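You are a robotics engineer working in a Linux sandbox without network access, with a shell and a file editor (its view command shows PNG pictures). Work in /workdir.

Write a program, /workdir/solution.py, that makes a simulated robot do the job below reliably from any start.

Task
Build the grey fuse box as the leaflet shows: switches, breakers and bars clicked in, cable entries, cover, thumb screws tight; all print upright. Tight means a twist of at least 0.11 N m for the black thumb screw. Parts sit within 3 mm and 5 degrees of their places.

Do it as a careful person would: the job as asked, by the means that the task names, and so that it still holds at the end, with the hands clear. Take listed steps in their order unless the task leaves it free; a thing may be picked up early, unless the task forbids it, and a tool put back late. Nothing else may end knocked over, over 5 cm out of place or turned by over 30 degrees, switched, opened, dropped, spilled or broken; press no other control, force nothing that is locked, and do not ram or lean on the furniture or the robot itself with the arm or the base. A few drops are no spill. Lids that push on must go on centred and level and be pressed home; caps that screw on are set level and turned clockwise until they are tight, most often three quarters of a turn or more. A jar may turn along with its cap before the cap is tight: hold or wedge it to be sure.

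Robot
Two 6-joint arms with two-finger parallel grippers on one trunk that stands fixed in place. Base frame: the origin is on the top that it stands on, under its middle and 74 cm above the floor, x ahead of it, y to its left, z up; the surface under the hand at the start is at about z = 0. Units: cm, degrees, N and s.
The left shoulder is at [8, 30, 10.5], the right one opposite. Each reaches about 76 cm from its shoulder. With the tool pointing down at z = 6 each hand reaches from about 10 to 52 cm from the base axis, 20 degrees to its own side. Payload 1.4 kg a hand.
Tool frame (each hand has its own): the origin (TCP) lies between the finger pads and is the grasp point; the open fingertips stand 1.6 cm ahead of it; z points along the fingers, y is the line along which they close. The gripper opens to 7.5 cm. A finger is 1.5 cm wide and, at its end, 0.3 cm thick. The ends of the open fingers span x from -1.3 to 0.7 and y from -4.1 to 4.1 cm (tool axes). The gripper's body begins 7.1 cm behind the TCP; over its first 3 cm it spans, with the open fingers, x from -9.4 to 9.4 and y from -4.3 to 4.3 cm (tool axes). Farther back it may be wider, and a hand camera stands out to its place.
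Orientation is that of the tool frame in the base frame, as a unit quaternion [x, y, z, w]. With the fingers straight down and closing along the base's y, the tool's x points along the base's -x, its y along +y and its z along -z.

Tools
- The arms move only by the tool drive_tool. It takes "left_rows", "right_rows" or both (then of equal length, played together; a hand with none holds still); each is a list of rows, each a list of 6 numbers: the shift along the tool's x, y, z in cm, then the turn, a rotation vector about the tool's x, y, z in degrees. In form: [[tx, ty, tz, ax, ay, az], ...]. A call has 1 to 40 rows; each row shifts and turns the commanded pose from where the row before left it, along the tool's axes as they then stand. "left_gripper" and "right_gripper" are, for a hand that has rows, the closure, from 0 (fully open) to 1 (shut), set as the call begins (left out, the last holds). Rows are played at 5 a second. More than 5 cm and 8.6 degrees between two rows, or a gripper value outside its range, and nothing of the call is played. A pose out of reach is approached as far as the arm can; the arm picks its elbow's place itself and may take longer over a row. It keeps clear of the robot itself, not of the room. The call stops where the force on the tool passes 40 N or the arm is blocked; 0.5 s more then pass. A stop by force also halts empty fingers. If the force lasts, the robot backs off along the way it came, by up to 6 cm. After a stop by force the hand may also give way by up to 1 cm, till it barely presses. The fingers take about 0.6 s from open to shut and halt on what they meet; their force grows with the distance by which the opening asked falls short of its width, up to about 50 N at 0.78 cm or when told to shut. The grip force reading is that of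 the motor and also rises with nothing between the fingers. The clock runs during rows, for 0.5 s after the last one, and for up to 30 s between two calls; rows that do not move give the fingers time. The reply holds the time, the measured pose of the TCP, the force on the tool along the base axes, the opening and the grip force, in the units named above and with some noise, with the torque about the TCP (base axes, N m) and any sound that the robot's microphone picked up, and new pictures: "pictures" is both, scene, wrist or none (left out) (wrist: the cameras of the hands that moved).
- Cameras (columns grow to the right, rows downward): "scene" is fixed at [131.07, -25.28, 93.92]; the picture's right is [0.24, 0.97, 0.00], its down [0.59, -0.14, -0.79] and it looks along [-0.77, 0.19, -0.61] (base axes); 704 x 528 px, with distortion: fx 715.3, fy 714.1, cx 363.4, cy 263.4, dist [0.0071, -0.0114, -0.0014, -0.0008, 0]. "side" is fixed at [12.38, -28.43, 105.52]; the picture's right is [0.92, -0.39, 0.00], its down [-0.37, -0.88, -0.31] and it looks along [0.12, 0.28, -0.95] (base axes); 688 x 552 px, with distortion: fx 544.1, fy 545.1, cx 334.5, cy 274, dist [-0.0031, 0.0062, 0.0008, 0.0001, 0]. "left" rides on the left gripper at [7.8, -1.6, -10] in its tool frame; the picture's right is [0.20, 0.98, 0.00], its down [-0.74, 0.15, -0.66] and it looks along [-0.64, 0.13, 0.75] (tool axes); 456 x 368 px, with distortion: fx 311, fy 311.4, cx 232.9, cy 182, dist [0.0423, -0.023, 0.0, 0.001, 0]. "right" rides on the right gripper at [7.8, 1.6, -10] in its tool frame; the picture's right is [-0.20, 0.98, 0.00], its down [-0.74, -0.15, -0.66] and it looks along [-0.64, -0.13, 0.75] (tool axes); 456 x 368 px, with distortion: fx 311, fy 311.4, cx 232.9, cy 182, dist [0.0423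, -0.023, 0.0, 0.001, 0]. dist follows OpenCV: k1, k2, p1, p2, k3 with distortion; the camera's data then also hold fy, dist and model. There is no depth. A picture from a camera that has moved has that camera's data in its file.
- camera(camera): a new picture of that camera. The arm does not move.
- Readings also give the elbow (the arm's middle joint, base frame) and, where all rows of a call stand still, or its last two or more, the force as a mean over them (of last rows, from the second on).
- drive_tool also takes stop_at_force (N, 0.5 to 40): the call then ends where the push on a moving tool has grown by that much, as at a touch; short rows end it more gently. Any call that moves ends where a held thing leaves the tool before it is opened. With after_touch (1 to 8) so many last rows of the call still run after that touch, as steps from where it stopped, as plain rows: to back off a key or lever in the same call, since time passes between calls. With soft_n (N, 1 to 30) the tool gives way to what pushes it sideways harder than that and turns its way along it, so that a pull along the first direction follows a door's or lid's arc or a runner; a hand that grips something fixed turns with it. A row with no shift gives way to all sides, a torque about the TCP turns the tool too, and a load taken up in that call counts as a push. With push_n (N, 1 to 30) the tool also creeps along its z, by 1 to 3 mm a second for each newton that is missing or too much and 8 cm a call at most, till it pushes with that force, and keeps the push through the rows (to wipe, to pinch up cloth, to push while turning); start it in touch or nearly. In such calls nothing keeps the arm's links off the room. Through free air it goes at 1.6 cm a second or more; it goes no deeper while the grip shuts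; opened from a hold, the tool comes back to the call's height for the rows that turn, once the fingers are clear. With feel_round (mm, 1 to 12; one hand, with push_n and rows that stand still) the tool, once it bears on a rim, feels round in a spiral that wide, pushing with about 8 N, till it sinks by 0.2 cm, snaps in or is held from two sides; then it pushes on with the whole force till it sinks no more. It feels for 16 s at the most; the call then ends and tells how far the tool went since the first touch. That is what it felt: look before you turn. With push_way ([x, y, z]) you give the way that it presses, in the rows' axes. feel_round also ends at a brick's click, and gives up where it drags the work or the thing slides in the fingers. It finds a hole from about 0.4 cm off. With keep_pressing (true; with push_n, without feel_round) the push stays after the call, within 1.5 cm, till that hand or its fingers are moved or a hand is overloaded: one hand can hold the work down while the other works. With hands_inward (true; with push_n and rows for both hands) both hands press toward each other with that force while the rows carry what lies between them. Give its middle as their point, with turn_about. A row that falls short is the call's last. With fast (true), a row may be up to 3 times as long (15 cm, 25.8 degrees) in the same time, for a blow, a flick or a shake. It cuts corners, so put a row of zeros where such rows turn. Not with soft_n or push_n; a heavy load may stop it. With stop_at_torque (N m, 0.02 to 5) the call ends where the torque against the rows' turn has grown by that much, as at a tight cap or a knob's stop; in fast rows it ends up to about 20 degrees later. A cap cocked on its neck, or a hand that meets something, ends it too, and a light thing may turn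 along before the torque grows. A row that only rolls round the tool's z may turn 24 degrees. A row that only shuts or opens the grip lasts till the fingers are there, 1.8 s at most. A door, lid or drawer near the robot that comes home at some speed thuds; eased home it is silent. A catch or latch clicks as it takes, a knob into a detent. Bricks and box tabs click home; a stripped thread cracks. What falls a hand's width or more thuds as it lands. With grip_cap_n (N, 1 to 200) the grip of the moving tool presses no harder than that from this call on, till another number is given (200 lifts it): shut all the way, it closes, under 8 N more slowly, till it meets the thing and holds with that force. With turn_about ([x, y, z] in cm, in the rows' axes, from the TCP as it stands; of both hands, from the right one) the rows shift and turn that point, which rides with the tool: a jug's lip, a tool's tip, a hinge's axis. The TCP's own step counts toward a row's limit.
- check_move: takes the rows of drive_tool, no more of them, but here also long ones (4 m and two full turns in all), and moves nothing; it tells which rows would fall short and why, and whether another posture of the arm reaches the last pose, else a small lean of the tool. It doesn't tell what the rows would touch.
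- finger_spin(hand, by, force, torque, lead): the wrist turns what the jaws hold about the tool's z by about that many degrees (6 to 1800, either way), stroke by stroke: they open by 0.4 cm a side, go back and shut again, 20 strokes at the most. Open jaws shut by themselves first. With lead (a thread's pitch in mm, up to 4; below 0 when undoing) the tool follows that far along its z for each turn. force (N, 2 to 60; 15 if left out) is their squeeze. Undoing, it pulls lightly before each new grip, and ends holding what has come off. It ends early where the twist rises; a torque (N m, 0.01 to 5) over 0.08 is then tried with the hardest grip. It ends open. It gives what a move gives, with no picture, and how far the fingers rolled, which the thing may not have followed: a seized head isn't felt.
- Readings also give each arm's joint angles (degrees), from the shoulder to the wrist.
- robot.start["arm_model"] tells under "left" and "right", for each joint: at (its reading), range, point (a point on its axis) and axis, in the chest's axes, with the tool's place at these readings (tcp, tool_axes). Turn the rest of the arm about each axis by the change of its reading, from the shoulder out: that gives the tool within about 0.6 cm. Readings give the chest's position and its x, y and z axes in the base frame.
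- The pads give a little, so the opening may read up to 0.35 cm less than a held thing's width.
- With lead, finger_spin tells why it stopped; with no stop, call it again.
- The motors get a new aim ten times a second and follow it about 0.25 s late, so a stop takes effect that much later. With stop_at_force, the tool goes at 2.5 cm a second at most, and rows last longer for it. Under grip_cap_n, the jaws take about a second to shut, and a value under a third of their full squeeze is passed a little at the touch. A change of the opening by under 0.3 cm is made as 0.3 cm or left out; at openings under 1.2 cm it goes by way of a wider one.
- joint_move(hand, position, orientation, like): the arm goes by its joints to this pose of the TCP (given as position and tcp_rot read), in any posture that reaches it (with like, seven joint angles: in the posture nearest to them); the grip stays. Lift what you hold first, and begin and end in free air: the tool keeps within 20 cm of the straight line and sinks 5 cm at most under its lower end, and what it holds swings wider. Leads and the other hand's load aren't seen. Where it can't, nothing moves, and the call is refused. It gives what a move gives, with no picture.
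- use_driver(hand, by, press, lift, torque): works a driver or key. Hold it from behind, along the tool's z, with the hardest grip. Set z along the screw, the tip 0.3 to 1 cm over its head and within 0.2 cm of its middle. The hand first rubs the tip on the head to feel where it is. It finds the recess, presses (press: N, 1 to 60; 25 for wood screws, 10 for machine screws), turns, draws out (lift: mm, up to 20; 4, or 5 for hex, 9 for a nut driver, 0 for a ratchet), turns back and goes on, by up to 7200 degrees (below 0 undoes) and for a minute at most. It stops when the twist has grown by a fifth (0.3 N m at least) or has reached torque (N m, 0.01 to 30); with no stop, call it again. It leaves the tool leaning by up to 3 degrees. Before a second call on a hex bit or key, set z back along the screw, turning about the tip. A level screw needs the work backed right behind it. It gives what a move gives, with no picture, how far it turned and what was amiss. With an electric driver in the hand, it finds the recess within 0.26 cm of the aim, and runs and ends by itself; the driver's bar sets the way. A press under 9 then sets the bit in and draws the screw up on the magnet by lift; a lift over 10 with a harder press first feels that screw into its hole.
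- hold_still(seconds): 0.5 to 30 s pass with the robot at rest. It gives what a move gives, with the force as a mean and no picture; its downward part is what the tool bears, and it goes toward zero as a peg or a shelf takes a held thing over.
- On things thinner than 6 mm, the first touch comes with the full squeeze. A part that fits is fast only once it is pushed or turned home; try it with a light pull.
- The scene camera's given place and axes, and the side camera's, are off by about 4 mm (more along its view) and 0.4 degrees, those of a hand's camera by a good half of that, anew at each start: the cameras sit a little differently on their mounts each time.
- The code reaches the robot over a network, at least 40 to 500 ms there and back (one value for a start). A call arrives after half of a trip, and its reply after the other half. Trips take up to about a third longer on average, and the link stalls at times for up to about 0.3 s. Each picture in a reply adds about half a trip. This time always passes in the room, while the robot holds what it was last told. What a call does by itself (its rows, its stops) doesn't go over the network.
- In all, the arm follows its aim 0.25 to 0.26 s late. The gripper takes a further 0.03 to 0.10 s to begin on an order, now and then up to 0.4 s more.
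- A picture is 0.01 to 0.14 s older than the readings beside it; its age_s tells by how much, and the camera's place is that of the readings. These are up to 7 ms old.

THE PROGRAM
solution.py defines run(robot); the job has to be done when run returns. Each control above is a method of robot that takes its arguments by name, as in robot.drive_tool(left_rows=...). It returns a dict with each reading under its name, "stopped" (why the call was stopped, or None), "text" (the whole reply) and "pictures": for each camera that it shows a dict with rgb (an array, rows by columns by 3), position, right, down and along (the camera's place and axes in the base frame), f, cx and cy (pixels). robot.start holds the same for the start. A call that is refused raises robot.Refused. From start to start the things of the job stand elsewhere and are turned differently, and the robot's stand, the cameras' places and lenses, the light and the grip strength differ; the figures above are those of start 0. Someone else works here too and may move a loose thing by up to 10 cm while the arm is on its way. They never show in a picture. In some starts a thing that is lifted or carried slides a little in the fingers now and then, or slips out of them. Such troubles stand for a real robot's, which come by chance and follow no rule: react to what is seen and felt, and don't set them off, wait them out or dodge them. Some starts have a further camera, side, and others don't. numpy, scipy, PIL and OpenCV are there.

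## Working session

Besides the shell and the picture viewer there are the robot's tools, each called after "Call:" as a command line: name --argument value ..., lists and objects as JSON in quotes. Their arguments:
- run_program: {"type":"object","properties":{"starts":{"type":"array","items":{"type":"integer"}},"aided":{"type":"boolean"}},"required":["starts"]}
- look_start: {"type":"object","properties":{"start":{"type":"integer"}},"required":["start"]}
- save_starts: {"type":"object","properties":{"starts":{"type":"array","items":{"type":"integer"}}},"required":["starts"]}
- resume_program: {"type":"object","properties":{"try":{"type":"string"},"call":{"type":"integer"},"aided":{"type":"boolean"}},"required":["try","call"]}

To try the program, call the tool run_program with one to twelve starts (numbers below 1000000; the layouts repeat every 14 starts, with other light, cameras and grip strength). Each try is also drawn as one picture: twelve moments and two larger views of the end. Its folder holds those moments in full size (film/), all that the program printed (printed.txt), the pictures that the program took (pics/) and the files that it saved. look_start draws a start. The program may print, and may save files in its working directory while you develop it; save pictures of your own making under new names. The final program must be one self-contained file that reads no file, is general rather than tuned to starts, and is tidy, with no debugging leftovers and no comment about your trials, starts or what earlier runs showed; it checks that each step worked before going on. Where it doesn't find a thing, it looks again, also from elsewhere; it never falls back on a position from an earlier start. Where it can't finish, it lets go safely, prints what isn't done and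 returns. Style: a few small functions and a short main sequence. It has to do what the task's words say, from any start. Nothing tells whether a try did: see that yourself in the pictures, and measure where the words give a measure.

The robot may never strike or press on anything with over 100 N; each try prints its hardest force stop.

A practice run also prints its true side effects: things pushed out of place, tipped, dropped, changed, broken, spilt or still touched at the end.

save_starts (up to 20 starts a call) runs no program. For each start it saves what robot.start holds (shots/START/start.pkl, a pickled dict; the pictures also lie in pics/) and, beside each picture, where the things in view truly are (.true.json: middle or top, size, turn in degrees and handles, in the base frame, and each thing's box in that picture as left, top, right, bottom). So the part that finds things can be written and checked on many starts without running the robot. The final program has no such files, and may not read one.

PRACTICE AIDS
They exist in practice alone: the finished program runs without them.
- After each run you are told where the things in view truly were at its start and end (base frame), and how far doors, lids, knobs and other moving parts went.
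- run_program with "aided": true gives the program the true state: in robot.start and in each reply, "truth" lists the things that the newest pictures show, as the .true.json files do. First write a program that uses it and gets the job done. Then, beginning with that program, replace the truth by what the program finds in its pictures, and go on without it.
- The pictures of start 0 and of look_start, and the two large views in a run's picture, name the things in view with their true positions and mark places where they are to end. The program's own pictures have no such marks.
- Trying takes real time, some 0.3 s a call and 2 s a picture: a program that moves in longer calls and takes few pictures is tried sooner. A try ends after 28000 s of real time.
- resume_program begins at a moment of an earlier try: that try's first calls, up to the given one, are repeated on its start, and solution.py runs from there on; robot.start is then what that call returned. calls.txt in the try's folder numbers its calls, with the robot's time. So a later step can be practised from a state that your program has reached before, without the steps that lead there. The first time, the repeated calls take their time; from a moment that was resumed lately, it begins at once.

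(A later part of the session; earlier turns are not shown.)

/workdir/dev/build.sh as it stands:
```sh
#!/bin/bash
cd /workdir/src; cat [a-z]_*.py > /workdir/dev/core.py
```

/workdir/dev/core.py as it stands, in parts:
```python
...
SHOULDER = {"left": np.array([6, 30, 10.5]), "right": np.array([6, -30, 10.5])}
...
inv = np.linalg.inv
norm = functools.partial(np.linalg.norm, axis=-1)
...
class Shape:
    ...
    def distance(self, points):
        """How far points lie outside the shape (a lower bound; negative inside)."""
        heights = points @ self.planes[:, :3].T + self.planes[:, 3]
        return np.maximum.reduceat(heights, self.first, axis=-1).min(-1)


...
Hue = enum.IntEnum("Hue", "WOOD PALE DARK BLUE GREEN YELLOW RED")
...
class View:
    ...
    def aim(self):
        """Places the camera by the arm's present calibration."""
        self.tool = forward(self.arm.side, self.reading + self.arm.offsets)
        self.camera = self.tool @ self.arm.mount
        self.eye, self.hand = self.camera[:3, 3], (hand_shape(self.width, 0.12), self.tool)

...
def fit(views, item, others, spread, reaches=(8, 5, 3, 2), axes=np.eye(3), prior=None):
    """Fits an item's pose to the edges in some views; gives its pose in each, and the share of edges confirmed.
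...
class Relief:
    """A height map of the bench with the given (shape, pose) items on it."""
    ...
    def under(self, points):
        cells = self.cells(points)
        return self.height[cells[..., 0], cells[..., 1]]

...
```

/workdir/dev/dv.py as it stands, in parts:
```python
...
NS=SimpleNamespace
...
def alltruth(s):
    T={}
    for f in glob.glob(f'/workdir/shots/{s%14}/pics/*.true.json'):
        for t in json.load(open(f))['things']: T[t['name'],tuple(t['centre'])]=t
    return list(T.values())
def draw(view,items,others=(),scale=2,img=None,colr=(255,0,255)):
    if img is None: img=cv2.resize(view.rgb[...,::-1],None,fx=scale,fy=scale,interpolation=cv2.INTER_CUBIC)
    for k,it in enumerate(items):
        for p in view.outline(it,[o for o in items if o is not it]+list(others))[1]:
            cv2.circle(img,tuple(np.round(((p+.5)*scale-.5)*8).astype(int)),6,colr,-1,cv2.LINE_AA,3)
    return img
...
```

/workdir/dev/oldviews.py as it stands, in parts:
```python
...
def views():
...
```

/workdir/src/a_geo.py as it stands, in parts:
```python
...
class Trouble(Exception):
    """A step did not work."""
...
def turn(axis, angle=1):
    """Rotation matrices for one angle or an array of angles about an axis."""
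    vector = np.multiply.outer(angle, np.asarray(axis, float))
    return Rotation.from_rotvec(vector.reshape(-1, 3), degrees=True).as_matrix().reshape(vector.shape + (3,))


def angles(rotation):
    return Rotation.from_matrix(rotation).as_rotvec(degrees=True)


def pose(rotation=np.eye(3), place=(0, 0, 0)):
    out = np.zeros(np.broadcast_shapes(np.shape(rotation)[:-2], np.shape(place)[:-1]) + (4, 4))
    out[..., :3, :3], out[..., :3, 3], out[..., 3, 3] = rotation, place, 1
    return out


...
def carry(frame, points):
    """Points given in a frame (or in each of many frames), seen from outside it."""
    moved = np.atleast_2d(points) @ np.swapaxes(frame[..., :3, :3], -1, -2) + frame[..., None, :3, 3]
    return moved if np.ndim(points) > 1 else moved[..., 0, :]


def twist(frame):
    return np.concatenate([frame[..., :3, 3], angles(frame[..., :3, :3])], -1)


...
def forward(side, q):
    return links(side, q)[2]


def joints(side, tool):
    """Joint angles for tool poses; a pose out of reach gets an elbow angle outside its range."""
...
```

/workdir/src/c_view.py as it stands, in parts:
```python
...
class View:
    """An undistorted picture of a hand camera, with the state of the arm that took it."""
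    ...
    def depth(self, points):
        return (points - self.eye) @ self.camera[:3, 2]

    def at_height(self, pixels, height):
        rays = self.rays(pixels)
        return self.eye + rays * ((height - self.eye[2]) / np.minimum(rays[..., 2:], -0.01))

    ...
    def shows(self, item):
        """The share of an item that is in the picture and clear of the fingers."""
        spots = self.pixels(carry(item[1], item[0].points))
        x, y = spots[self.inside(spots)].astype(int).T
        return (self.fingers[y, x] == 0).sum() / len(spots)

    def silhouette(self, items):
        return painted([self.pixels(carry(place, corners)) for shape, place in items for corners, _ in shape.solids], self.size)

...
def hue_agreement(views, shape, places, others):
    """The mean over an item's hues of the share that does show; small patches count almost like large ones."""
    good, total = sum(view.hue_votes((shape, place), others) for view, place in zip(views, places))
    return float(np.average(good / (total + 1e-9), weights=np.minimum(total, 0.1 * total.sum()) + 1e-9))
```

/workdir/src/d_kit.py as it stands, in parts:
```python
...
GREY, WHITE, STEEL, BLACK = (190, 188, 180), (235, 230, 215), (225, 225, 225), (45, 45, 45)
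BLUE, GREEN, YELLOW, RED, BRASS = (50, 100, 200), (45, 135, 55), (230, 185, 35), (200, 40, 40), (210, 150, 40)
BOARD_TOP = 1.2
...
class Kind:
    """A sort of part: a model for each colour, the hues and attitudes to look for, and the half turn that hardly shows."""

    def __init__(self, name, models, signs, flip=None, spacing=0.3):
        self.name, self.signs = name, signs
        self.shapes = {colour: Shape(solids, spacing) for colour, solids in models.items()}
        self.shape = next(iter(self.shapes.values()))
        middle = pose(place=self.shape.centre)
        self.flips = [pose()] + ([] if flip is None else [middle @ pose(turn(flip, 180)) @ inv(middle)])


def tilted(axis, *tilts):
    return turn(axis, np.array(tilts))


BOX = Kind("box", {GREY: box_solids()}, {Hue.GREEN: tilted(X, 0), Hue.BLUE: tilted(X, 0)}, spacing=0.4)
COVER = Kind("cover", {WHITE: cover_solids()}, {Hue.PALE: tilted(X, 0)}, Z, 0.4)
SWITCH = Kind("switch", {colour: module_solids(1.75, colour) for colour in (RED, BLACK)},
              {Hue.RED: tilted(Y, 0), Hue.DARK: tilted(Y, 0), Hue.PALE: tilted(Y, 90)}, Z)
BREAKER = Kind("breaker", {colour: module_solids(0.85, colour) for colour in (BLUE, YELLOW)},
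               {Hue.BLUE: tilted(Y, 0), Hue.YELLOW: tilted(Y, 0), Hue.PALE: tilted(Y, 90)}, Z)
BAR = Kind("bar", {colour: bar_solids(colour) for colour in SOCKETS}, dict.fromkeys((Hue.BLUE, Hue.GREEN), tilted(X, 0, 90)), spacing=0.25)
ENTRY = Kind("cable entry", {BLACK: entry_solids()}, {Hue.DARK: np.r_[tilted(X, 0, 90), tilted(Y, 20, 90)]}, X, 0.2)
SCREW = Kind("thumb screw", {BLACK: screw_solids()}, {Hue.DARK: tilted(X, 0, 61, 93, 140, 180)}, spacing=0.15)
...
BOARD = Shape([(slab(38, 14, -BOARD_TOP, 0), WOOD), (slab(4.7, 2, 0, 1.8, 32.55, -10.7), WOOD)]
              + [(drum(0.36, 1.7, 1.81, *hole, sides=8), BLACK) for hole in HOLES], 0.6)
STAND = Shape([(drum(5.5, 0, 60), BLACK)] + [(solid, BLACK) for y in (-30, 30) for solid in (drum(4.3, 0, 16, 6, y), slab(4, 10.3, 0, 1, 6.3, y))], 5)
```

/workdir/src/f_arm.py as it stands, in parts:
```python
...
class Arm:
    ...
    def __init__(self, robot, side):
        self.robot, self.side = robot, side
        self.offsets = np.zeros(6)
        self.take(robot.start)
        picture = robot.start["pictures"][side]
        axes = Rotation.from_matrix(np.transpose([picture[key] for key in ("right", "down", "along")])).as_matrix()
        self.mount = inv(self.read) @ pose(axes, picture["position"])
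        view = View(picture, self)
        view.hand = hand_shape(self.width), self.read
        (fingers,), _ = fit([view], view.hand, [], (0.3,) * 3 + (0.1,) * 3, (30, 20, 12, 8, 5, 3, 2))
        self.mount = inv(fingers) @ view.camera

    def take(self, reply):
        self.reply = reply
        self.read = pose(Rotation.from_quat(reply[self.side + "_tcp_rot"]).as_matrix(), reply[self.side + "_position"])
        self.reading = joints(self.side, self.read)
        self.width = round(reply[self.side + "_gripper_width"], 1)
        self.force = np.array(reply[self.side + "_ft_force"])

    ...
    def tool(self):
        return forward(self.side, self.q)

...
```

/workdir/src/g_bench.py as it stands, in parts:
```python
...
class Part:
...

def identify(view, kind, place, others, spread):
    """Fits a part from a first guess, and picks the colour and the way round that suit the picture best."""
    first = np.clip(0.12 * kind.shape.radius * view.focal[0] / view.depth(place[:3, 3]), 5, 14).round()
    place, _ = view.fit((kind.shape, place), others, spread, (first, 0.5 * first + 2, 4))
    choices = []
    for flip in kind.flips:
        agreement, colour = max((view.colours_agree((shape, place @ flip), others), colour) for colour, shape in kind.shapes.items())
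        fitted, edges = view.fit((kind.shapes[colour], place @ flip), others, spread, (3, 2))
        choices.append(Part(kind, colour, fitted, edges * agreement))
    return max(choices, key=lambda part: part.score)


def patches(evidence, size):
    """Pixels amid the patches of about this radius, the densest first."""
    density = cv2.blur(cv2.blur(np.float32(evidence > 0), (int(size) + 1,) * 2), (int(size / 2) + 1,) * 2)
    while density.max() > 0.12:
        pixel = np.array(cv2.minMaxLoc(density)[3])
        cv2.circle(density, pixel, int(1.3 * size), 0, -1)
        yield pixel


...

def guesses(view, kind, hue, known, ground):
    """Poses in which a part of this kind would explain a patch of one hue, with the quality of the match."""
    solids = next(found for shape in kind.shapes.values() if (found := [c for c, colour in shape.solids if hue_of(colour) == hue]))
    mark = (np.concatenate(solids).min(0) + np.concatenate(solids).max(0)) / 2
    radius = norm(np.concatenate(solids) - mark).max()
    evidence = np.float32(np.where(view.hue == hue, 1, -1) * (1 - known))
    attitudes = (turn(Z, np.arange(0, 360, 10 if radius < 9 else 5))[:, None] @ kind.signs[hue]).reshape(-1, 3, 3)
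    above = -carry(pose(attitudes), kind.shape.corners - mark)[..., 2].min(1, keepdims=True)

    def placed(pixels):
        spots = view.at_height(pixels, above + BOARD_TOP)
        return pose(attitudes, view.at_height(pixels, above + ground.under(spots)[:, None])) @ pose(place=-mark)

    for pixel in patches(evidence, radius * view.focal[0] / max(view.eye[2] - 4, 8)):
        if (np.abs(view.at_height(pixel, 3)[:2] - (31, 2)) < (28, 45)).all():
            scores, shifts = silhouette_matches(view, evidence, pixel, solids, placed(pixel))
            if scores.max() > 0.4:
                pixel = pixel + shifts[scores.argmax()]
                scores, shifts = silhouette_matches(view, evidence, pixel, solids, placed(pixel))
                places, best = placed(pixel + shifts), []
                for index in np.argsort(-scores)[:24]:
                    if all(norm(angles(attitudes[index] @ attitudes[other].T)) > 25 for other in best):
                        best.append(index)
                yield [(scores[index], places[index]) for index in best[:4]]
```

Call:
run_program --starts '[112,114,115,116,117,119,120,121,122,123,124,125]'

```text
start 112: the program ran to its end; ended at 70 s after 52 calls; force stops 0; side effects: none; picture: runs/009_start112/film.png
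truly, at the start (base frame, cm): black cable entry middle [23.1, 1.9, 2.6], turned -69.0 degrees; black cable entry middle [15.4, -36.7, 1.4], turned -146.0 degrees; white fuse box cover middle [39.5, -26.0, 3.3], turned -90.0 degrees; red main switch middle [41.5, 23.6, 5.0], turned -90.0 degrees; black trip switch middle [51.7, 19.1, 2.6], turned 0.0 degrees; blue circuit breaker middle [28.5, 15.6, 5.0], turned -90.0 degrees; blue circuit breaker middle [28.5, 25.2, 5.0], turned -90.0 degrees; blue circuit breaker middle [28.5, 30.0, 5.0], turned -90.0 degrees; yellow circuit breaker middle [28.5, 20.4, 5.0], turned -90.0 degrees; yellow circuit breaker middle [28.5, 34.8, 5.0], turned -90.0 degrees; blue neutral bar middle [41.5, 29.6, 2.5], turned 0.0 degrees; green earth bar middle [41.0, 36.2, 1.9], turned -169.0 degrees; black thumb screw middle [6.9, 2.1, 1.3], turned 126.0 degrees; black thumb screw middle [20.3, -18.5, 1.9], turned -6.0 degrees; grey fuse box middle [36.0, 0.0, 4.2], turned -90.0 degrees; fuse box kit board middle [36.0, 0.0, 1.5], turned -90.0 degrees
truly, at the end (base frame, cm): black cable entry middle [23.1, 1.9, 2.6], turned -69.0 degrees; black cable entry middle [15.4, -36.7, 1.4], turned -146.0 degrees; white fuse box cover middle [39.5, -26.0, 3.3], turned -90.0 degrees; red main switch middle [41.5, 23.6, 5.0], turned -90.0 degrees; black trip switch middle [51.7, 19.1, 2.6], turned 0.0 degrees; blue circuit breaker middle [28.5, 15.6, 5.0], turned -90.0 degrees; blue circuit breaker middle [28.5, 25.2, 5.0], turned -90.0 degrees; blue circuit breaker middle [28.5, 30.0, 5.0], turned -90.0 degrees; yellow circuit breaker middle [28.5, 20.4, 5.0], turned -90.0 degrees; yellow circuit breaker middle [28.5, 34.8, 5.0], turned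 -90.0 degrees; blue neutral bar middle [41.5, 29.6, 2.5], turned 0.0 degrees; green earth bar middle [41.0, 36.2, 1.9], turned -169.0 degrees; black thumb screw middle [6.9, 2.1, 1.3], turned 126.0 degrees; black thumb screw middle [20.3, -18.5, 1.9], turned -6.0 degrees; grey fuse box middle [36.0, 0.0, 4.2], turned -90.0 degrees; fuse box kit board middle [36.0, 0.0, 1.5], turned -90.0 degrees

start 114: the program ran to its end; ended at 74 s after 52 calls; force stops 0; side effects: none; picture: runs/009_start114/film.png
truly, at the start (base frame, cm): black cable entry middle [18.5, 1.6, 1.4], turned 136.0 degrees; black cable entry middle [19.8, -28.9, 1.4], turned 60.0 degrees; white fuse box cover middle [45.0, -27.1, 3.2], turned 92.0 degrees; red main switch middle [41.5, 23.6, 5.0], turned -90.0 degrees; black trip switch middle [38.2, 17.9, 3.0], turned 118.0 degrees; blue circuit breaker middle [28.5, 15.6, 5.0], turned -90.0 degrees; blue circuit breaker middle [28.5, 25.2, 5.0], turned -90.0 degrees; blue circuit breaker middle [28.5, 30.0, 5.0], turned -90.0 degrees; yellow circuit breaker middle [28.5, 20.4, 5.0], turned -90.0 degrees; yellow circuit breaker middle [28.5, 34.8, 5.0], turned -90.0 degrees; blue neutral bar middle [51.3, 29.4, 0.7], turned 90.0 degrees; green earth bar middle [39.5, 34.6, 1.9], turned -33.0 degrees; black thumb screw middle [17.3, -15.7, 1.3], turned -33.0 degrees; black thumb screw middle [19.6, -17.3, 1.3], turned 158.0 degrees; grey fuse box middle [36.0, 0.0, 4.2], turned -90.0 degrees; fuse box kit board middle [36.0, 0.0, 1.5], turned -90.0 degrees
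truly, at the end (base frame, cm): black cable entry middle [18.5, 1.6, 1.4], turned 136.0 degrees; black cable entry middle [19.8, -28.9, 1.4], turned 60.0 degrees; white fuse box cover middle [45.0, -27.1, 3.2], turned 92.0 degrees; red main switch middle [41.5, 23.6, 5.0], turned -90.0 degrees; black trip switch middle [38.2, 17.9, 3.0], turned 118.0 degrees; blue circuit breaker middle [28.5, 15.6, 5.0], turned -90.0 degrees; blue circuit breaker middle [28.5, 25.2, 5.0], turned -90.0 degrees; blue circuit breaker middle [28.5, 30.0, 5.0], turned -90.0 degrees; yellow circuit breaker middle [28.5, 20.4, 5.0], turned -90.0 degrees; yellow circuit breaker middle [28.5, 34.8, 5.0], turned -90.0 degrees; blue neutral bar middle [51.3, 29.4, 0.7], turned 90.0 degrees; green earth bar middle [39.5, 34.6, 1.9], turned -33.0 degrees; black thumb screw middle [17.3, -15.7, 1.3], turned -33.0 degrees; black thumb screw middle [19.6, -17.3, 1.3], turned 158.0 degrees; fuse box kit board middle [36.0, 0.0, 1.5], turned -90.0 degrees; grey fuse box middle [36.0, 0.0, 4.2], turned -90.0 degrees

start 115: the program ran to its end; ended at 68 s after 52 calls; force stops 0; side effects: none; picture: runs/009_start115/film.png
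truly, at the start (base frame, cm): black cable entry middle [13.3, -24.9, 1.4], turned -87.0 degrees; black cable entry middle [11.6, 12.5, 1.4], turned -116.0 degrees; white fuse box cover middle [34.5, -21.0, 3.3], turned -90.0 degrees; red main switch middle [36.5, 28.6, 5.0], turned -90.0 degrees; black trip switch middle [36.5, 21.6, 5.0], turned -90.0 degrees; blue circuit breaker middle [23.5, 20.6, 5.0], turned -90.0 degrees; blue circuit breaker middle [23.5, 30.2, 5.0], turned -90.0 degrees; blue circuit breaker middle [23.5, 35.0, 5.0], turned -90.0 degrees; yellow circuit breaker middle [23.5, 25.4, 5.0], turned -90.0 degrees; yellow circuit breaker middle [23.5, 39.8, 5.0], turned -90.0 degrees; blue neutral bar middle [44.8, 36.1, 1.9], turned 54.0 degrees; green earth bar middle [34.8, 42.8, 1.9], turned 168.0 degrees; black thumb screw middle [15.3, -19.6, 1.6], turned -9.0 degrees; black thumb screw middle [13.3, 0.1, 0.9], turned -32.0 degrees; grey fuse box middle [31.0, 5.0, 4.2], turned -90.0 degrees; fuse box kit board middle [31.0, 5.0, 1.5], turned -90.0 degrees
truly, at the end (base frame, cm): black cable entry middle [13.3, -24.9, 1.4], turned -87.0 degrees; black cable entry middle [11.6, 12.5, 1.4], turned -116.0 degrees; white fuse box cover middle [34.5, -21.0, 3.3], turned -90.0 degrees; red main switch middle [36.5, 28.6, 5.0], turned -90.0 degrees; black trip switch middle [36.5, 21.6, 5.0], turned -90.0 degrees; blue circuit breaker middle [23.5, 20.6, 5.0], turned -90.0 degrees; blue circuit breaker middle [23.5, 30.2, 5.0], turned -90.0 degrees; blue circuit breaker middle [23.5, 35.0, 5.0], turned -90.0 degrees; yellow circuit breaker middle [23.5, 25.4, 5.0], turned -90.0 degrees; yellow circuit breaker middle [23.5, 39.8, 5.0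], turned -90.0 degrees; blue neutral bar middle [44.8, 36.1, 1.9], turned 54.0 degrees; green earth bar middle [34.8, 42.8, 1.9], turned 168.0 degrees; black thumb screw middle [15.3, -19.6, 1.6], turned -9.0 degrees; black thumb screw middle [13.3, 0.1, 0.9], turned -32.0 degrees; grey fuse box middle [31.0, 5.0, 4.2], turned -90.0 degrees; fuse box kit board middle [31.0, 5.0, 1.5], turned -90.0 degrees

start 116: the program ran to its end; ended at 68 s after 52 calls; force stops 0; side effects: none; picture: runs/009_start116/film.png
truly, at the start (base frame, cm): black cable entry middle [16.5, -11.6, 1.4], turned -12.0 degrees; black cable entry middle [19.2, -5.7, 1.4], turned 122.0 degrees; white fuse box cover middle [41.2, -25.4, 3.3], turned 85.0 degrees; red main switch middle [41.5, 23.6, 5.0], turned -90.0 degrees; black trip switch middle [39.4, 17.2, 3.0], turned -99.0 degrees; blue circuit breaker middle [28.5, 15.6, 5.0], turned -90.0 degrees; blue circuit breaker middle [28.5, 25.2, 5.0], turned -90.0 degrees; blue circuit breaker middle [28.5, 30.0, 5.0], turned -90.0 degrees; yellow circuit breaker middle [28.5, 20.4, 5.0], turned -90.0 degrees; yellow circuit breaker middle [28.5, 34.8, 5.0], turned -90.0 degrees; blue neutral bar middle [41.5, 29.6, 2.5], turned 0.0 degrees; green earth bar middle [40.4, 33.7, 1.9], turned -155.0 degrees; black thumb screw middle [20.3, -26.7, 1.6], turned 178.0 degrees; black thumb screw middle [15.1, -32.6, 0.9], turned 55.0 degrees; grey fuse box middle [36.0, 0.0, 4.2], turned -90.0 degrees; fuse box kit board middle [36.0, 0.0, 1.5], turned -90.0 degrees
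truly, at the end (base frame, cm): black cable entry middle [16.5, -11.6, 1.4], turned -12.0 degrees; black cable entry middle [19.2, -5.7, 1.4], turned 122.0 degrees; white fuse box cover middle [41.2, -25.4, 3.3], turned 85.0 degrees; red main switch middle [41.5, 23.6, 5.0], turned -90.0 degrees; black trip switch middle [39.4, 17.2, 3.0], turned -99.0 degrees; blue circuit breaker middle [28.5, 15.6, 5.0], turned -90.0 degrees; blue circuit breaker middle [28.5, 25.2, 5.0], turned -90.0 degrees; blue circuit breaker middle [28.5, 30.0, 5.0], turned -90.0 degrees; yellow circuit breaker middle [28.5, 20.4, 5.0], turned -90.0 degrees; yellow circuit breaker middle [28.5, 34.8, 5.0], turned -90.0 degrees; blue neutral bar middle [41.5, 29.6, 2.5], turned 0.0 degrees; green earth bar middle [40.4, 33.7, 1.9], turned -155.0 degrees; black thumb screw middle [20.3, -26.7, 1.6], turned 178.0 degrees; black thumb screw middle [15.1, -32.6, 0.9], turned 55.0 degrees; grey fuse box middle [36.0, 0.0, 4.2], turned -90.0 degrees

start 117: the program ran to its end; ended at 67 s after 52 calls; force stops 0; side effects: none; picture: runs/009_start117/film.png
truly, at the start (base frame, cm): black cable entry middle [20.1, 8.5, 0.7], turned -97.0 degrees; black cable entry middle [19.4, -30.3, 1.4], turned -55.0 degrees; white fuse box cover middle [41.5, -26.1, 3.3], turned -168.0 degrees; red main switch middle [41.5, 23.6, 5.0], turned -90.0 degrees; black trip switch middle [41.5, 16.6, 5.0], turned -90.0 degrees; blue circuit breaker middle [28.5, 15.6, 5.0], turned -90.0 degrees; blue circuit breaker middle [28.5, 25.2, 5.0], turned -90.0 degrees; blue circuit breaker middle [28.5, 30.0, 5.0], turned -90.0 degrees; yellow circuit breaker middle [28.5, 20.4, 5.0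], turned -90.0 degrees; yellow circuit breaker middle [28.5, 34.8, 5.0], turned -90.0 degrees; blue neutral bar middle [48.0, 26.4, 1.9], turned 86.0 degrees; green earth bar middle [38.8, 36.5, 1.9], turned -38.0 degrees; black thumb screw middle [24.4, -24.7, 2.5], turned 125.0 degrees; black thumb screw middle [19.7, -2.8, 1.3], turned 39.0 degrees; grey fuse box middle [36.0, 0.0, 4.2], turned -90.0 degrees; fuse box kit board middle [36.0, 0.0, 1.5], turned -90.0 degrees
truly, at the end (base frame, cm): black cable entry middle [20.1, 8.5, 0.7], turned -97.0 degrees; black cable entry middle [19.4, -30.3, 1.4], turned -55.0 degrees; white fuse box cover middle [41.5, -26.1, 3.3], turned -168.0 degrees; red main switch middle [41.5, 23.6, 5.0], turned -90.0 degrees; black trip switch middle [41.5, 16.6, 5.0], turned -90.0 degrees; blue circuit breaker middle [28.5, 15.6, 5.0], turned -90.0 degrees; blue circuit breaker middle [28.5, 25.2, 5.0], turned -90.0 degrees; blue circuit breaker middle [28.5, 30.0, 5.0], turned -90.0 degrees; yellow circuit breaker middle [28.5, 20.4, 5.0], turned -90.0 degrees; yellow circuit breaker middle [28.5, 34.8, 5.0], turned -90.0 degrees; blue neutral bar middle [48.0, 26.4, 1.9], turned 86.0 degrees; green earth bar middle [38.8, 36.5, 1.9], turned -38.0 degrees; black thumb screw middle [24.4, -24.7, 2.5], turned 125.0 degrees; black thumb screw middle [19.7, -2.8, 1.3], turned 39.0 degrees; fuse box kit board middle [36.0, 0.0, 1.5], turned -90.0 degrees; grey fuse box middle [36.0, 0.0, 4.2], turned -90.0 degrees

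start 119: the program ran to its end; ended at 66 s after 52 calls; force stops 0; side effects: none; picture: runs/009_start119/film.png
truly, at the start (base frame, cm): black cable entry middle [20.4, -12.2, 2.0], turned -131.0 degrees; black cable entry middle [22.3, 2.8, 2.6], turned 41.0 degrees; white fuse box cover middle [39.5, -26.0, 3.3], turned -90.0 degrees; red main switch middle [51.7, 26.0, 2.6], turned 0.0 degrees; black trip switch middle [38.3, 16.9, 3.0], turned 114.0 degrees; blue circuit breaker middle [28.5, 15.6, 5.0], turned -90.0 degrees; blue circuit breaker middle [28.5, 25.2, 5.0], turned -90.0 degrees; blue circuit breaker middle [28.5, 30.0, 5.0], turned -90.0 degrees; yellow circuit breaker middle [28.5, 20.4, 5.0], turned -90.0 degrees; yellow circuit breaker middle [28.5, 34.8, 5.0], turned -90.0 degrees; blue neutral bar middle [39.1, 29.8, 1.9], turned 168.0 degrees; green earth bar middle [47.8, 35.5, 1.9], turned -164.0 degrees; black thumb screw middle [25.0, -24.8, 2.5], turned 48.0 degrees; black thumb screw middle [21.8, -19.9, 1.5], turned -170.0 degrees; fuse box leaflet middle [62.9, -9.1, 13.3], turned -88.0 degrees; grey fuse box middle [36.0, 0.0, 4.2], turned -90.0 degrees
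truly, at the end (base frame, cm): black cable entry middle [20.4, -12.2, 2.0], turned -131.0 degrees; black cable entry middle [22.3, 2.8, 2.6], turned 41.0 degrees; white fuse box cover middle [39.5, -26.0, 3.3], turned -90.0 degrees; red main switch middle [51.7, 26.0, 2.6], turned 0.0 degrees; black trip switch middle [38.3, 16.9, 3.0], turned 114.0 degrees; blue circuit breaker middle [28.5, 15.6, 5.0], turned -90.0 degrees; blue circuit breaker middle [28.5, 25.2, 5.0], turned -90.0 degrees; blue circuit breaker middle [28.5, 30.0, 5.0], turned -90.0 degrees; yellow circuit breaker middle [28.5, 20.4, 5.0], turned -90.0 degrees; yellow circuit breaker middle [28.5, 34.8, 5.0], turned -90.0 degrees; blue neutral bar middle [39.1, 29.8, 1.9], turned 168.0 degrees; green earth bar middle [47.8, 35.5, 1.9], turned -164.0 degrees; black thumb screw middle [25.0, -24.8, 2.5], turned 48.0 degrees; black thumb screw middle [21.8, -19.9, 1.5], turned -170.0 degrees; grey fuse box middle [36.0, 0.0, 4.2], turned -90.0 degrees; fuse box kit board middle [36.0, 0.0, 1.5], turned -90.0 degrees

start 120: the program ran to its end; ended at 88 s after 52 calls; force stops 0; side effects: none; picture: runs/009_start120/film.png
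truly, at the start (base frame, cm): black cable entry middle [19.7, -37.1, 1.4], turned 49.0 degrees; black cable entry middle [20.0, 7.1, 0.7], turned 72.0 degrees; white fuse box cover middle [39.5, -26.0, 3.3], turned -90.0 degrees; red main switch middle [41.5, 23.6, 5.0], turned -90.0 degrees; black trip switch middle [42.7, 17.7, 3.0], turned 114.0 degrees; blue circuit breaker middle [28.5, 15.6, 5.0], turned -90.0 degrees; blue circuit breaker middle [28.5, 25.2, 5.0], turned -90.0 degrees; blue circuit breaker middle [28.5, 30.0, 5.0], turned -90.0 degrees; yellow circuit breaker middle [28.5, 20.4, 5.0], turned -90.0 degrees; yellow circuit breaker middle [28.5, 34.8, 5.0], turned -90.0 degrees; blue neutral bar middle [51.7, 29.8, 1.5], turned 173.0 degrees; green earth bar middle [48.2, 34.4, 1.9], turned 179.0 degrees; black thumb screw middle [20.6, -23.8, 1.3], turned 126.0 degrees; black thumb screw middle [21.4, -29.3, 1.4], turned -39.0 degrees; grey fuse box middle [36.0, 0.0, 4.2], turned -90.0 degrees; fuse box kit board middle [36.0, 0.0, 1.5], turned -90.0 degrees
truly, at the end (base frame, cm): black cable entry middle [19.7, -37.1, 1.4], turned 49.0 degrees; black cable entry middle [20.0, 7.1, 0.7], turned 72.0 degrees; white fuse box cover middle [39.5, -26.0, 3.3], turned -90.0 degrees; red main switch middle [41.5, 23.6, 5.0], turned -90.0 degrees; black trip switch middle [42.7, 17.7, 3.0], turned 114.0 degrees; blue circuit breaker middle [28.5, 15.6, 5.0], turned -90.0 degrees; blue circuit breaker middle [28.5, 25.2, 5.0], turned -90.0 degrees; blue circuit breaker middle [28.5, 30.0, 5.0], turned -90.0 degrees; yellow circuit breaker middle [28.5, 20.4, 5.0], turned -90.0 degrees; yellow circuit breaker middle [28.5, 34.8, 5.0], turned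 -90.0 degrees; blue neutral bar middle [51.7, 29.8, 1.5], turned 173.0 degrees; green earth bar middle [48.2, 34.4, 1.9], turned 179.0 degrees; black thumb screw middle [20.6, -23.8, 1.3], turned 126.0 degrees; black thumb screw middle [21.4, -29.3, 1.4], turned -39.0 degrees; fuse box kit board middle [36.0, 0.0, 1.5], turned -90.0 degrees; grey fuse box middle [36.0, 0.0, 4.2], turned -90.0 degrees

start 121: the program ran to its end; ended at 81 s after 52 calls; force stops 0; side effects: none; picture: runs/009_start121/film.png
truly, at the start (base frame, cm): black cable entry middle [18.9, -6.6, 1.4], turned -5.0 degrees; black cable entry middle [17.2, -28.9, 1.4], turned 144.0 degrees; white fuse box cover middle [39.5, -21.0, 3.3], turned -90.0 degrees; red main switch middle [51.9, 27.5, 2.5], turned 0.0 degrees; black trip switch middle [51.3, 16.9, 2.7], turned 0.0 degrees; blue circuit breaker middle [28.5, 20.6, 5.0], turned -90.0 degrees; blue circuit breaker middle [28.5, 30.2, 5.0], turned -90.0 degrees; blue circuit breaker middle [28.5, 35.0, 5.0], turned -90.0 degrees; yellow circuit breaker middle [28.5, 25.4, 5.0], turned -90.0 degrees; yellow circuit breaker middle [28.5, 39.8, 5.0], turned -90.0 degrees; blue neutral bar middle [45.3, 35.1, 1.9], turned -24.0 degrees; green earth bar middle [36.4, 40.6, 1.9], turned -106.0 degrees; black thumb screw middle [20.0, -8.8, 1.3], turned 42.0 degrees; black thumb screw middle [25.7, -16.0, 2.5], turned -117.0 degrees; grey fuse box middle [36.0, 5.0, 4.2], turned -90.0 degrees; fuse box kit board middle [36.0, 5.0, 1.5], turned -90.0 degrees
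truly, at the end (base frame, cm): black cable entry middle [18.9, -6.6, 1.4], turned -5.0 degrees; black cable entry middle [17.2, -28.9, 1.4], turned 144.0 degrees; white fuse box cover middle [39.5, -21.0, 3.3], turned -90.0 degrees; red main switch middle [51.9, 27.5, 2.5], turned 0.0 degrees; black trip switch middle [51.3, 16.9, 2.7], turned 0.0 degrees; blue circuit breaker middle [28.5, 20.6, 5.0], turned -90.0 degrees; blue circuit breaker middle [28.5, 30.2, 5.0], turned -90.0 degrees; blue circuit breaker middle [28.5, 35.0, 5.0], turned -90.0 degrees; yellow circuit breaker middle [28.5, 25.4, 5.0], turned -90.0 degrees; yellow circuit breaker middle [28.5, 39.8, 5.0], turned -90.0 degrees; blue neutral bar middle [45.3, 35.1, 1.9], turned -24.0 degrees; green earth bar middle [36.4, 40.6, 1.9], turned -106.0 degrees; black thumb screw middle [20.0, -8.8, 1.3], turned 42.0 degrees; black thumb screw middle [25.7, -16.0, 2.5], turned -117.0 degrees; grey fuse box middle [36.0, 5.0, 4.2], turned -90.0 degrees; fuse box kit board middle [36.0, 5.0, 1.5], turned -90.0 degrees

start 122: the program ran to its end; ended at 85 s after 52 calls; force stops 0; side effects: none; picture: runs/009_start122/film.png
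truly, at the start (base frame, cm): black cable entry middle [19.2, -31.1, 0.7], turned -64.0 degrees; black cable entry middle [16.1, -23.7, 1.4], turned 19.0 degrees; white fuse box cover middle [39.5, -26.0, 3.3], turned -90.0 degrees; red main switch middle [41.5, 23.6, 5.0], turned -90.0 degrees; black trip switch middle [51.3, 2.5, 2.7], turned 0.0 degrees; blue circuit breaker middle [28.5, 15.6, 5.0], turned -90.0 degrees; blue circuit breaker middle [28.5, 25.2, 5.0], turned -90.0 degrees; blue circuit breaker middle [28.5, 30.0, 5.0], turned -90.0 degrees; yellow circuit breaker middle [28.5, 20.4, 5.0], turned -90.0 degrees; yellow circuit breaker middle [28.5, 34.8, 5.0], turned -90.0 degrees; blue neutral bar middle [48.9, 27.1, 1.9], turned -112.0 degrees; green earth bar middle [48.1, 36.5, 1.9], turned 172.0 degrees; black thumb screw middle [18.0, -3.4, 1.3], turned -81.0 degrees; black thumb screw middle [15.5, -20.4, 0.9], turned 20.0 degrees; fuse box kit board middle [36.0, 0.0, 1.5], turned -90.0 degrees; grey fuse box middle [36.0, 0.0, 4.2], turned -90.0 degrees
truly, at the end (base frame, cm): black cable entry middle [19.2, -31.1, 0.7], turned -64.0 degrees; black cable entry middle [16.1, -23.7, 1.4], turned 19.0 degrees; white fuse box cover middle [39.5, -26.0, 3.3], turned -90.0 degrees; red main switch middle [41.5, 23.6, 5.0], turned -90.0 degrees; black trip switch middle [51.3, 2.5, 2.7], turned 0.0 degrees; blue circuit breaker middle [28.5, 15.6, 5.0], turned -90.0 degrees; blue circuit breaker middle [28.5, 25.2, 5.0], turned -90.0 degrees; blue circuit breaker middle [28.5, 30.0, 5.0], turned -90.0 degrees; yellow circuit breaker middle [28.5, 20.4, 5.0], turned -90.0 degrees; yellow circuit breaker middle [28.5, 34.8, 5.0], turned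 -90.0 degrees; blue neutral bar middle [48.9, 27.1, 1.9], turned -112.0 degrees; green earth bar middle [48.1, 36.5, 1.9], turned 172.0 degrees; black thumb screw middle [18.0, -3.4, 1.3], turned -81.0 degrees; black thumb screw middle [15.5, -20.4, 0.9], turned 20.0 degrees; fuse box kit board middle [36.0, 0.0, 1.5], turned -90.0 degrees; grey fuse box middle [36.0, 0.0, 4.2], turned -90.0 degrees

start 123: the program ran to its end; ended at 77 s after 52 calls; force stops 0; side effects: none; picture: runs/009_start123/film.png
truly, at the start (base frame, cm): black cable entry middle [18.2, 14.6, 1.4], turned 55.0 degrees; black cable entry middle [15.7, -37.5, 1.4], turned -50.0 degrees; white fuse box cover middle [39.5, -26.0, 3.3], turned -90.0 degrees; red main switch middle [41.5, 23.6, 5.0], turned -90.0 degrees; black trip switch middle [51.6, 16.7, 2.6], turned 0.0 degrees; blue circuit breaker middle [28.5, 15.6, 5.0], turned -90.0 degrees; blue circuit breaker middle [28.5, 25.2, 5.0], turned -90.0 degrees; blue circuit breaker middle [28.5, 30.0, 5.0], turned -90.0 degrees; yellow circuit breaker middle [28.5, 20.4, 5.0], turned -90.0 degrees; yellow circuit breaker middle [28.5, 34.8, 5.0], turned -90.0 degrees; blue neutral bar middle [46.8, 29.5, 1.9], turned -24.0 degrees; green earth bar middle [38.6, 37.0, 1.9], turned 137.0 degrees; black thumb screw middle [24.7, -16.8, 2.5], turned 34.0 degrees; black thumb screw middle [21.3, -15.2, 1.4], turned -42.0 degrees; grey fuse box middle [36.0, 0.0, 4.2], turned -90.0 degrees; fuse box kit board middle [36.0, 0.0, 1.5], turned -90.0 degrees
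truly, at the end (base frame, cm): black cable entry middle [18.2, 14.6, 1.4], turned 55.0 degrees; black cable entry middle [15.7, -37.5, 1.4], turned -50.0 degrees; white fuse box cover middle [39.5, -26.0, 3.3], turned -90.0 degrees; red main switch middle [41.5, 23.6, 5.0], turned -90.0 degrees; black trip switch middle [51.6, 16.7, 2.6], turned 0.0 degrees; blue circuit breaker middle [28.5, 15.6, 5.0], turned -90.0 degrees; blue circuit breaker middle [28.5, 25.2, 5.0], turned -90.0 degrees; blue circuit breaker middle [28.5, 30.0, 5.0], turned -90.0 degrees; yellow circuit breaker middle [28.5, 20.4, 5.0], turned -90.0 degrees; yellow circuit breaker middle [28.5, 34.8, 5.0], turned -90.0 degrees; blue neutral bar middle [46.8, 29.5, 1.9], turned -24.0 degrees; green earth bar middle [38.6, 37.0, 1.9], turned 137.0 degrees; black thumb screw middle [24.7, -16.8, 2.5], turned 34.0 degrees; black thumb screw middle [21.3, -15.2, 1.4], turned -42.0 degrees; fuse box kit board middle [36.0, 0.0, 1.5], turned -90.0 degrees; grey fuse box middle [36.0, 0.0, 4.2], turned -90.0 degrees

start 124: the program ran to its end; ended at 78 s after 52 calls; force stops 0; side effects: none; picture: runs/009_start124/film.png
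truly, at the start (base frame, cm): black cable entry middle [18.5, -2.5, 1.4], turned -158.0 degrees; black cable entry middle [20.4, -9.8, 2.1], turned 3.0 degrees; white fuse box cover middle [39.5, -26.0, 3.3], turned -90.0 degrees; red main switch middle [51.2, 33.6, 2.8], turned 0.0 degrees; black trip switch middle [41.5, 16.6, 5.0], turned -90.0 degrees; blue circuit breaker middle [28.5, 15.6, 5.0], turned -90.0 degrees; blue circuit breaker middle [28.5, 25.2, 5.0], turned -90.0 degrees; blue circuit breaker middle [28.5, 30.0, 5.0], turned -90.0 degrees; yellow circuit breaker middle [28.5, 20.4, 5.0], turned -90.0 degrees; yellow circuit breaker middle [28.5, 34.8, 5.0], turned -90.0 degrees; blue neutral bar middle [37.6, 32.5, 1.9], turned 8.0 degrees; green earth bar middle [38.1, 37.9, 1.9], turned 163.0 degrees; black thumb screw middle [20.1, -18.6, 1.3], turned -140.0 degrees; black thumb screw middle [25.3, -16.9, 2.5], turned 111.0 degrees; grey fuse box middle [36.0, 0.0, 4.2], turned -90.0 degrees; fuse box kit board middle [36.0, 0.0, 1.5], turned -90.0 degrees
truly, at the end (base frame, cm): black cable entry middle [18.5, -2.5, 1.4], turned -158.0 degrees; black cable entry middle [20.4, -9.8, 2.1], turned 3.0 degrees; white fuse box cover middle [39.5, -26.0, 3.3], turned -90.0 degrees; red main switch middle [51.2, 33.6, 2.8], turned 0.0 degrees; black trip switch middle [41.5, 16.6, 5.0], turned -90.0 degrees; blue circuit breaker middle [28.5, 15.6, 5.0], turned -90.0 degrees; blue circuit breaker middle [28.5, 25.2, 5.0], turned -90.0 degrees; blue circuit breaker middle [28.5, 30.0, 5.0], turned -90.0 degrees; yellow circuit breaker middle [28.5, 20.4, 5.0], turned -90.0 degrees; yellow circuit breaker middle [28.5, 34.8, 5.0], turned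 -90.0 degrees; blue neutral bar middle [37.6, 32.5, 1.9], turned 8.0 degrees; green earth bar middle [38.1, 37.9, 1.9], turned 163.0 degrees; black thumb screw middle [20.1, -18.6, 1.3], turned -140.0 degrees; black thumb screw middle [25.3, -16.9, 2.5], turned 111.0 degrees; fuse box kit board middle [36.0, 0.0, 1.5], turned -90.0 degrees; grey fuse box middle [36.0, 0.0, 4.2], turned -90.0 degrees

start 125: the program ran to its end; ended at 65 s after 52 calls; force stops 0; side effects: none; picture: runs/009_start125/film.png
truly, at the start (base frame, cm): black cable entry middle [15.6, 13.8, 2.1], turned -25.0 degrees; black cable entry middle [14.1, -1.3, 1.4], turned 138.0 degrees; white fuse box cover middle [34.5, -21.0, 3.3], turned -90.0 degrees; red main switch middle [34.4, 26.8, 3.0], turned 1.0 degrees; black trip switch middle [45.8, 8.2, 2.8], turned 0.0 degrees; blue circuit breaker middle [23.5, 20.6, 5.0], turned -90.0 degrees; blue circuit breaker middle [23.5, 30.2, 5.0], turned -90.0 degrees; blue circuit breaker middle [23.5, 35.0, 5.0], turned -90.0 degrees; yellow circuit breaker middle [23.5, 25.4, 5.0], turned -90.0 degrees; yellow circuit breaker middle [23.5, 39.8, 5.0], turned -90.0 degrees; blue neutral bar middle [36.5, 34.6, 2.5], turned 0.0 degrees; green earth bar middle [42.8, 41.5, 1.9], turned 51.0 degrees; black thumb screw middle [6.2, 12.5, 1.3], turned 125.0 degrees; black thumb screw middle [14.6, -6.8, 1.3], turned 0.0 degrees; grey fuse box middle [31.0, 5.0, 4.2], turned -90.0 degrees; fuse box kit board middle [31.0, 5.0, 1.5], turned -90.0 degrees
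truly, at the end (base frame, cm): black cable entry middle [15.6, 13.8, 2.1], turned -25.0 degrees; black cable entry middle [14.1, -1.3, 1.4], turned 138.0 degrees; white fuse box cover middle [34.5, -21.0, 3.3], turned -90.0 degrees; red main switch middle [34.4, 26.8, 3.0], turned 1.0 degrees; black trip switch middle [45.8, 8.2, 2.8], turned 0.0 degrees; blue circuit breaker middle [23.5, 20.6, 5.0], turned -90.0 degrees; blue circuit breaker middle [23.5, 30.2, 5.0], turned -90.0 degrees; blue circuit breaker middle [23.5, 35.0, 5.0], turned -90.0 degrees; yellow circuit breaker middle [23.5, 25.4, 5.0], turned -90.0 degrees; yellow circuit breaker middle [23.5, 39.8, 5.0], turned -90.0 degrees; blue neutral bar middle [36.5, 34.6, 2.5], turned 0.0 degrees; green earth bar middle [42.8, 41.5, 1.9], turned 51.0 degrees; black thumb screw middle [6.2, 12.5, 1.3], turned 125.0 degrees; black thumb screw middle [14.6, -6.8, 1.3], turned 0.0 degrees; grey fuse box middle [31.0, 5.0, 4.2], turned -90.0 degrees; fuse box kit board middle [31.0, 5.0, 1.5], turned -90.0 degrees
```

```bash
cd /workdir/src; python - <<'E'
s=open('g_bench.py').read()
a=s.index('def identify'); b=s.index('def patches')
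s=s[:a]+'''def identify(views, kind, place, others, spread=(1.5, 1.5, 0.35, 6, 6, 10)):
    """Fits a part from a first guess, and picks the colour and the way round that suit the pictures best."""
    first = np.clip(0.12 * kind.shape.radius * views[-1].focal[0] / views[-1].depth(place[:3, 3]), 5, 14).round()
    places, edges = fit(views, (kind.shape, place), others, spread, (first, 0.5 * first + 2, 4, 2))
    choices = [Part(kind, next(iter(kind.shapes)), places[-1])]
    for flip in kind.flips * (edges > 0.25):
        agreement, colour = max((hue_agreement(views, shape, places @ flip, others), colour) for colour, shape in kind.shapes.items())
        fitted, edges = fit(views, (kind.shapes[colour], places[-1] @ flip), others, spread, (5, 3, 2))
        choices.append(Part(kind, colour, fitted[-1], edges * agreement))
    return max(choices, key=lambda part: part.score)


'''+s[b:]
s=s.replace("def guesses(view, kind, hue, known, ground):","def guesses(view, kind, hue, known, ground):")
s=s.replace("np.float32(np.where(view.hue == hue, 1, -1) * (1 - known))","np.float32(np.where(view.hue == hue, 1, -1) * (1 - cv2.dilate(view.silhouette(known + [view.hand]), np.ones((5, 5)))))")
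s=s.replace("spots = view.at_height(pixels, above + BOARD_TOP)\n        return pose(attitudes, view.at_height(pixels, above + ground.under(spots)[:, None]))","spots = view.at_height(pixels, above + BOARD_TOP)\n        return pose(attitudes, view.at_height(pixels, above + ground(spots)[:, None]))")
s+='''
def solve_offsets(arms, sightings):
    """Sets the joint offsets that make the sightings of the box agree best; gives the box's pose."""
    seen = {arm: [(view.reading, inv(view.tool) @ place) for view, place in sightings if view.arm is arm] for arm in arms}
    if not all(seen.values()):
        raise Trouble("the fuse box is not in sight")

    def misses(x):
        box, out = pose(turn(Z, x[2]), (x[0], x[1], BOARD_TOP)), [x[3:] / 3]
        for arm, offsets in zip(arms, x[3:].reshape(-1, 6)):
            readings, places = map(np.array, zip(*seen[arm]))
            out.append((twist(inv(box) @ forward(arm.side, readings + offsets) @ places) / np.repeat((0.2, 0.5), 3)).ravel())
            out.append((forward(arm.side, arm.first + offsets) - forward(arm.side, arm.first))[:3, 3] / 0.8)
        return np.concatenate(out)

    best = max(sightings, key=lambda pair: pair[0].shows((BOX.shape, pair[1])))[1]
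    x = least_squares(misses, np.r_[best[:2, 3], angles(best[:3, :3])[2], np.zeros(12)], loss="soft_l1").x
    for arm, offsets in zip(arms, x[3:].reshape(-1, 6)):
        arm.offsets = offsets
    return pose(turn(Z, x[2]), (x[0], x[1], BOARD_TOP))


def calibrate(arms, views):
    """Finds the box by its green socket, and calibrates the arms on all the views that show it."""
    def sightings(starts, spread):
        fits = [(view, identify([view], BOX, place, [], spread)) for view, place in starts if view.shows((BOX.shape, place)) > 0.3]
        return [(view, part.pose) for view, part in fits if part.score > 0.42]

    starts = [(view, place) for view in views for group in guesses(view, BOX, Hue.GREEN, [], lambda spots: 0 * spots[:, 0] + BOARD_TOP)
              for _, place in group[:2]]
    for spread in ((3, 3, 3, 6, 6, 6), (1, 1, 1, 2, 2, 2)):
        box = solve_offsets(arms, sightings(starts, spread))
        for view in views:
            view.aim()
        starts = [(view, box) for view in views]
    return box


class Bench:
    """The box on its board, and the parts as they were last seen."""

    def __init__(self, box):
        self.box, self.parts = Part(BOX, GREY, box), []
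        self.ground = Relief([(BOARD, box)])

    def items(self, without=None):
        return [(STAND, pose()), self.box.item] + [part.item for part in self.parts if part is not without]

    def missing(self, kind):
        return kind.count - sum(part.kind is kind for part in self.parts)

    def confirm(self, views, kind, places, view):
        """The best of some guesses at a part, judged in all the views that show it."""
        others = self.items()
        tries = [identify([view], kind, place, others) for place in places]
        best = max(tries, key=lambda part: part.score)
        witnesses = sorted((other for other in views if other.shows(best.item) > 0.5), key=lambda other: other.shows(best.item))[-3:]
        if best.score < 0.25 or not witnesses:
            return Part(kind, best.colour, best.pose)
        tries = [identify(witnesses, kind, part.pose, others) for part in tries if part.score > 0.6 * best.score]
        best = max(tries, key=lambda part: part.score)
        best.score *= min(1, 0.5 + 0.3 * sum(other.shows(best.item) for other in witnesses))
        return best

    def adopt(self, part):
        """Adds a part unless there are enough of its kind, or it would lie inside another."""
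        core = carry(part.pose, (part.kind.shape.points + part.kind.shape.centre) / 2)
        if self.missing(part.kind) > 0 and all((shape.distance(carry(inv(place), core)) < 0).mean() < 0.1 for shape, place in self.items()):
            self.parts.append(part)

    def search(self, views):
        """Adds the missing parts that the views show: clear cases at once, doubtful ones at the end."""
        doubtful = []
        for kinds, hue in SIGNS:
            for view in views:
                for kind in kinds:
                    for group in guesses(view, kind, hue, self.items(), self.ground.under) if self.missing(kind) > 0 else ():
                        part = self.confirm(views, kind, [place for _, place in group], view)
                        DEBUG.append((view, part, group[0][0]))
                        if part.score > 0.6:
                            self.adopt(part)
                        elif part.score > 0.3:
                            doubtful.append(part)
        for part in sorted(doubtful, key=lambda part: -part.score):
            self.adopt(part)

DEBUG = []
SIGNS = (((COVER,), Hue.PALE), ((SWITCH,), Hue.RED), ((BREAKER, BAR), Hue.BLUE), ((BREAKER,), Hue.YELLOW), ((BAR,), Hue.GREEN),
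         ((SWITCH, BREAKER), Hue.PALE), ((SWITCH, ENTRY, SCREW), Hue.DARK))
'''
open('g_bench.py','w').write(s)
s=open('d_kit.py').read()
s=s.replace("def __init__(self, name, models, signs,","def __init__(self, name, count, models, signs,").replace("self.name, self.signs = name, signs","self.name, self.count, self.signs = name, count, signs")
for n,c in (("box",1),("cover",1),("switch",2),("breaker",5),("bar",2),("cable entry",2),("thumb screw",2)): s=s.replace('Kind("%s", '%n,'Kind("%s", %d, '%(n,c))
s=s.replace("{Hue.GREEN: tilted(X, 0), Hue.BLUE: tilted(X, 0)}","{Hue.GREEN: tilted(X, 0)}")
open('d_kit.py','w').write(s)
s=open('f_arm.py').read()
s=s.replace("        self.take(robot.start)\n","        self.take(robot.start)\n        self.first = self.reading\n")
open('f_arm.py','w').write(s)
E
bash ../dev/build.sh; cd ../dev; cat > data.py <<'E'
from dv import *
STARTS=[112,114,115,116,117,119,120,121,122,123,124,125]
def tp(t): return pose(turn(Z,t['yaw']),np.array(t['centre'])-[0,0,t['size'][2]/2])
class Stub: pass
def load(s,run='009'):
    A={};V=[]
    for f in sorted(glob.glob(f'/workdir/runs/{run}_start{s}/v*.pkl')):
        d=NS(**pickle.load(open(f,'rb')))
        if d.side not in A:
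            a=A[d.side]=Stub(); a.side=d.side; a.offsets=np.zeros(6); a.mount=d.mount; a.first=joints(d.side,tool(SHOULDER[d.side]*[1,1,0]+[34,0,11]))
        a=A[d.side]; a.reading=d.reading; a.width=d.width
        v=View(d.pic,a); v.name=f'{s}:{f[-6:-4]}'; v.s=s; V.append(v)
    return list(A.values()),V
NAME={'grey fuse box':BOX,'white fuse box cover':COVER,'switch':SWITCH,'breaker':BREAKER,' bar':BAR,'entry':ENTRY,'screw':SCREW}
def kind_of(t): return next((k for n,k in NAME.items() if t['name'].endswith(n)),None)
def truebox(s): return tp([t for t in alltruth(s) if 'grey fuse' in t['name']][0])
def match(p,s,box=None):
    T=p.pose if box is None else truebox(s)@inv(box)@p.pose; c=carry(T,p.kind.shape.centre)
    t=min([t for t in alltruth(s) if kind_of(t) is p.kind],key=lambda t:norm(c-t['centre']))
    return t,c-t['centre'],np.degrees(np.arccos(T[2,2])),np.degrees(np.arctan2(T[1,0],T[0,0]))
CN={RED:'red',BLACK:'black',BLUE:'blue',GREEN:'green',YELLOW:'yellow',WHITE:'white'}
E
sed -i 's/view.rgb\[...,::-1\]/view.rgb[...,::-1].astype(np.uint8)/g' dv.py
cat > det.py <<'E'
from data import *
import sys,core
for s in map(int,sys.argv[1:]):
    t0=time.process_time(); A,V=load(s); box=calibrate(A,V); t1=time.process_time()
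    B=Bench(box); core.DEBUG.clear(); B.search(V); t2=time.process_time()
    print(s,'box err',twist(box@inv(truebox(s)))[5].round(1),(box-truebox(s))[:2,3],'cal %.0fs search %.0fs'%(t1-t0,t2-t1),len(core.DEBUG),'missing',[k.name for k in NAME.values() if k is not BOX and B.missing(k)])
    o=[]
    for p in B.parts:
        t,e,tilt,yaw=match(p,s,box); dy=(yaw-t['yaw']+180)%360-180
        bad=norm(e)>1 or abs(tilt-t['tilt'])>10 or CN[p.colour] not in t['name'] or (p.kind in(COVER,SWITCH,BREAKER) and t['tilt']<9 and abs(dy)>8)
        o.append(('\n   !! %s %s e%s tilt %.0f/%d dyaw %.0f sc %.2f\n  '%(CN[p.colour],p.kind.name,e,tilt,t['tilt'],dy,p.score)) if bad else '%s %.1f/%.2f'%(p.kind.name[:3],norm(e),p.score))
    print('  ',' '.join(o))
    pickle.dump(dict(offsets=[a.offsets for a in A],box=box,parts=[(p.kind.name,p.colour,p.pose,p.score) for p in B.parts],tries=[(v.name,p.kind.name,p.colour,p.pose,p.score,m) for v,p,m in core.DEBUG]),open(f'det{s}.pkl','wb'))
E
./py det.py 112 114 115 > a.txt 2>&1 & ./py det.py 116 117 119 > b.txt 2>&1; wait; cat a.txt b.txt
```

```text
Traceback (most recent call last):
  File "/workdir/dev/det.py", line 4, in <module>
    t0=time.process_time(); A,V=load(s); box=calibrate(A,V); t1=time.process_time()
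                                             ~~~~~~~~~^^^^^
  File "/workdir/dev/core.py", line 789, in calibrate
    box = solve_offsets(arms, sightings(starts, spread))
  File "/workdir/dev/core.py", line 763, in solve_offsets
    raise Trouble("the fuse box is not in sight")
core.Trouble: the fuse box is not in sight
Traceback (most recent call last):
  File "/workdir/dev/det.py", line 4, in <module>
    t0=time.process_time(); A,V=load(s); box=calibrate(A,V); t1=time.process_time()
                                             ~~~~~~~~~^^^^^
  File "/workdir/dev/core.py", line 789, in calibrate
    box = solve_offsets(arms, sightings(starts, spread))
  File "/workdir/dev/core.py", line 763, in solve_offsets
    raise Trouble("the fuse box is not in sight")
core.Trouble: the fuse box is not in sight
```

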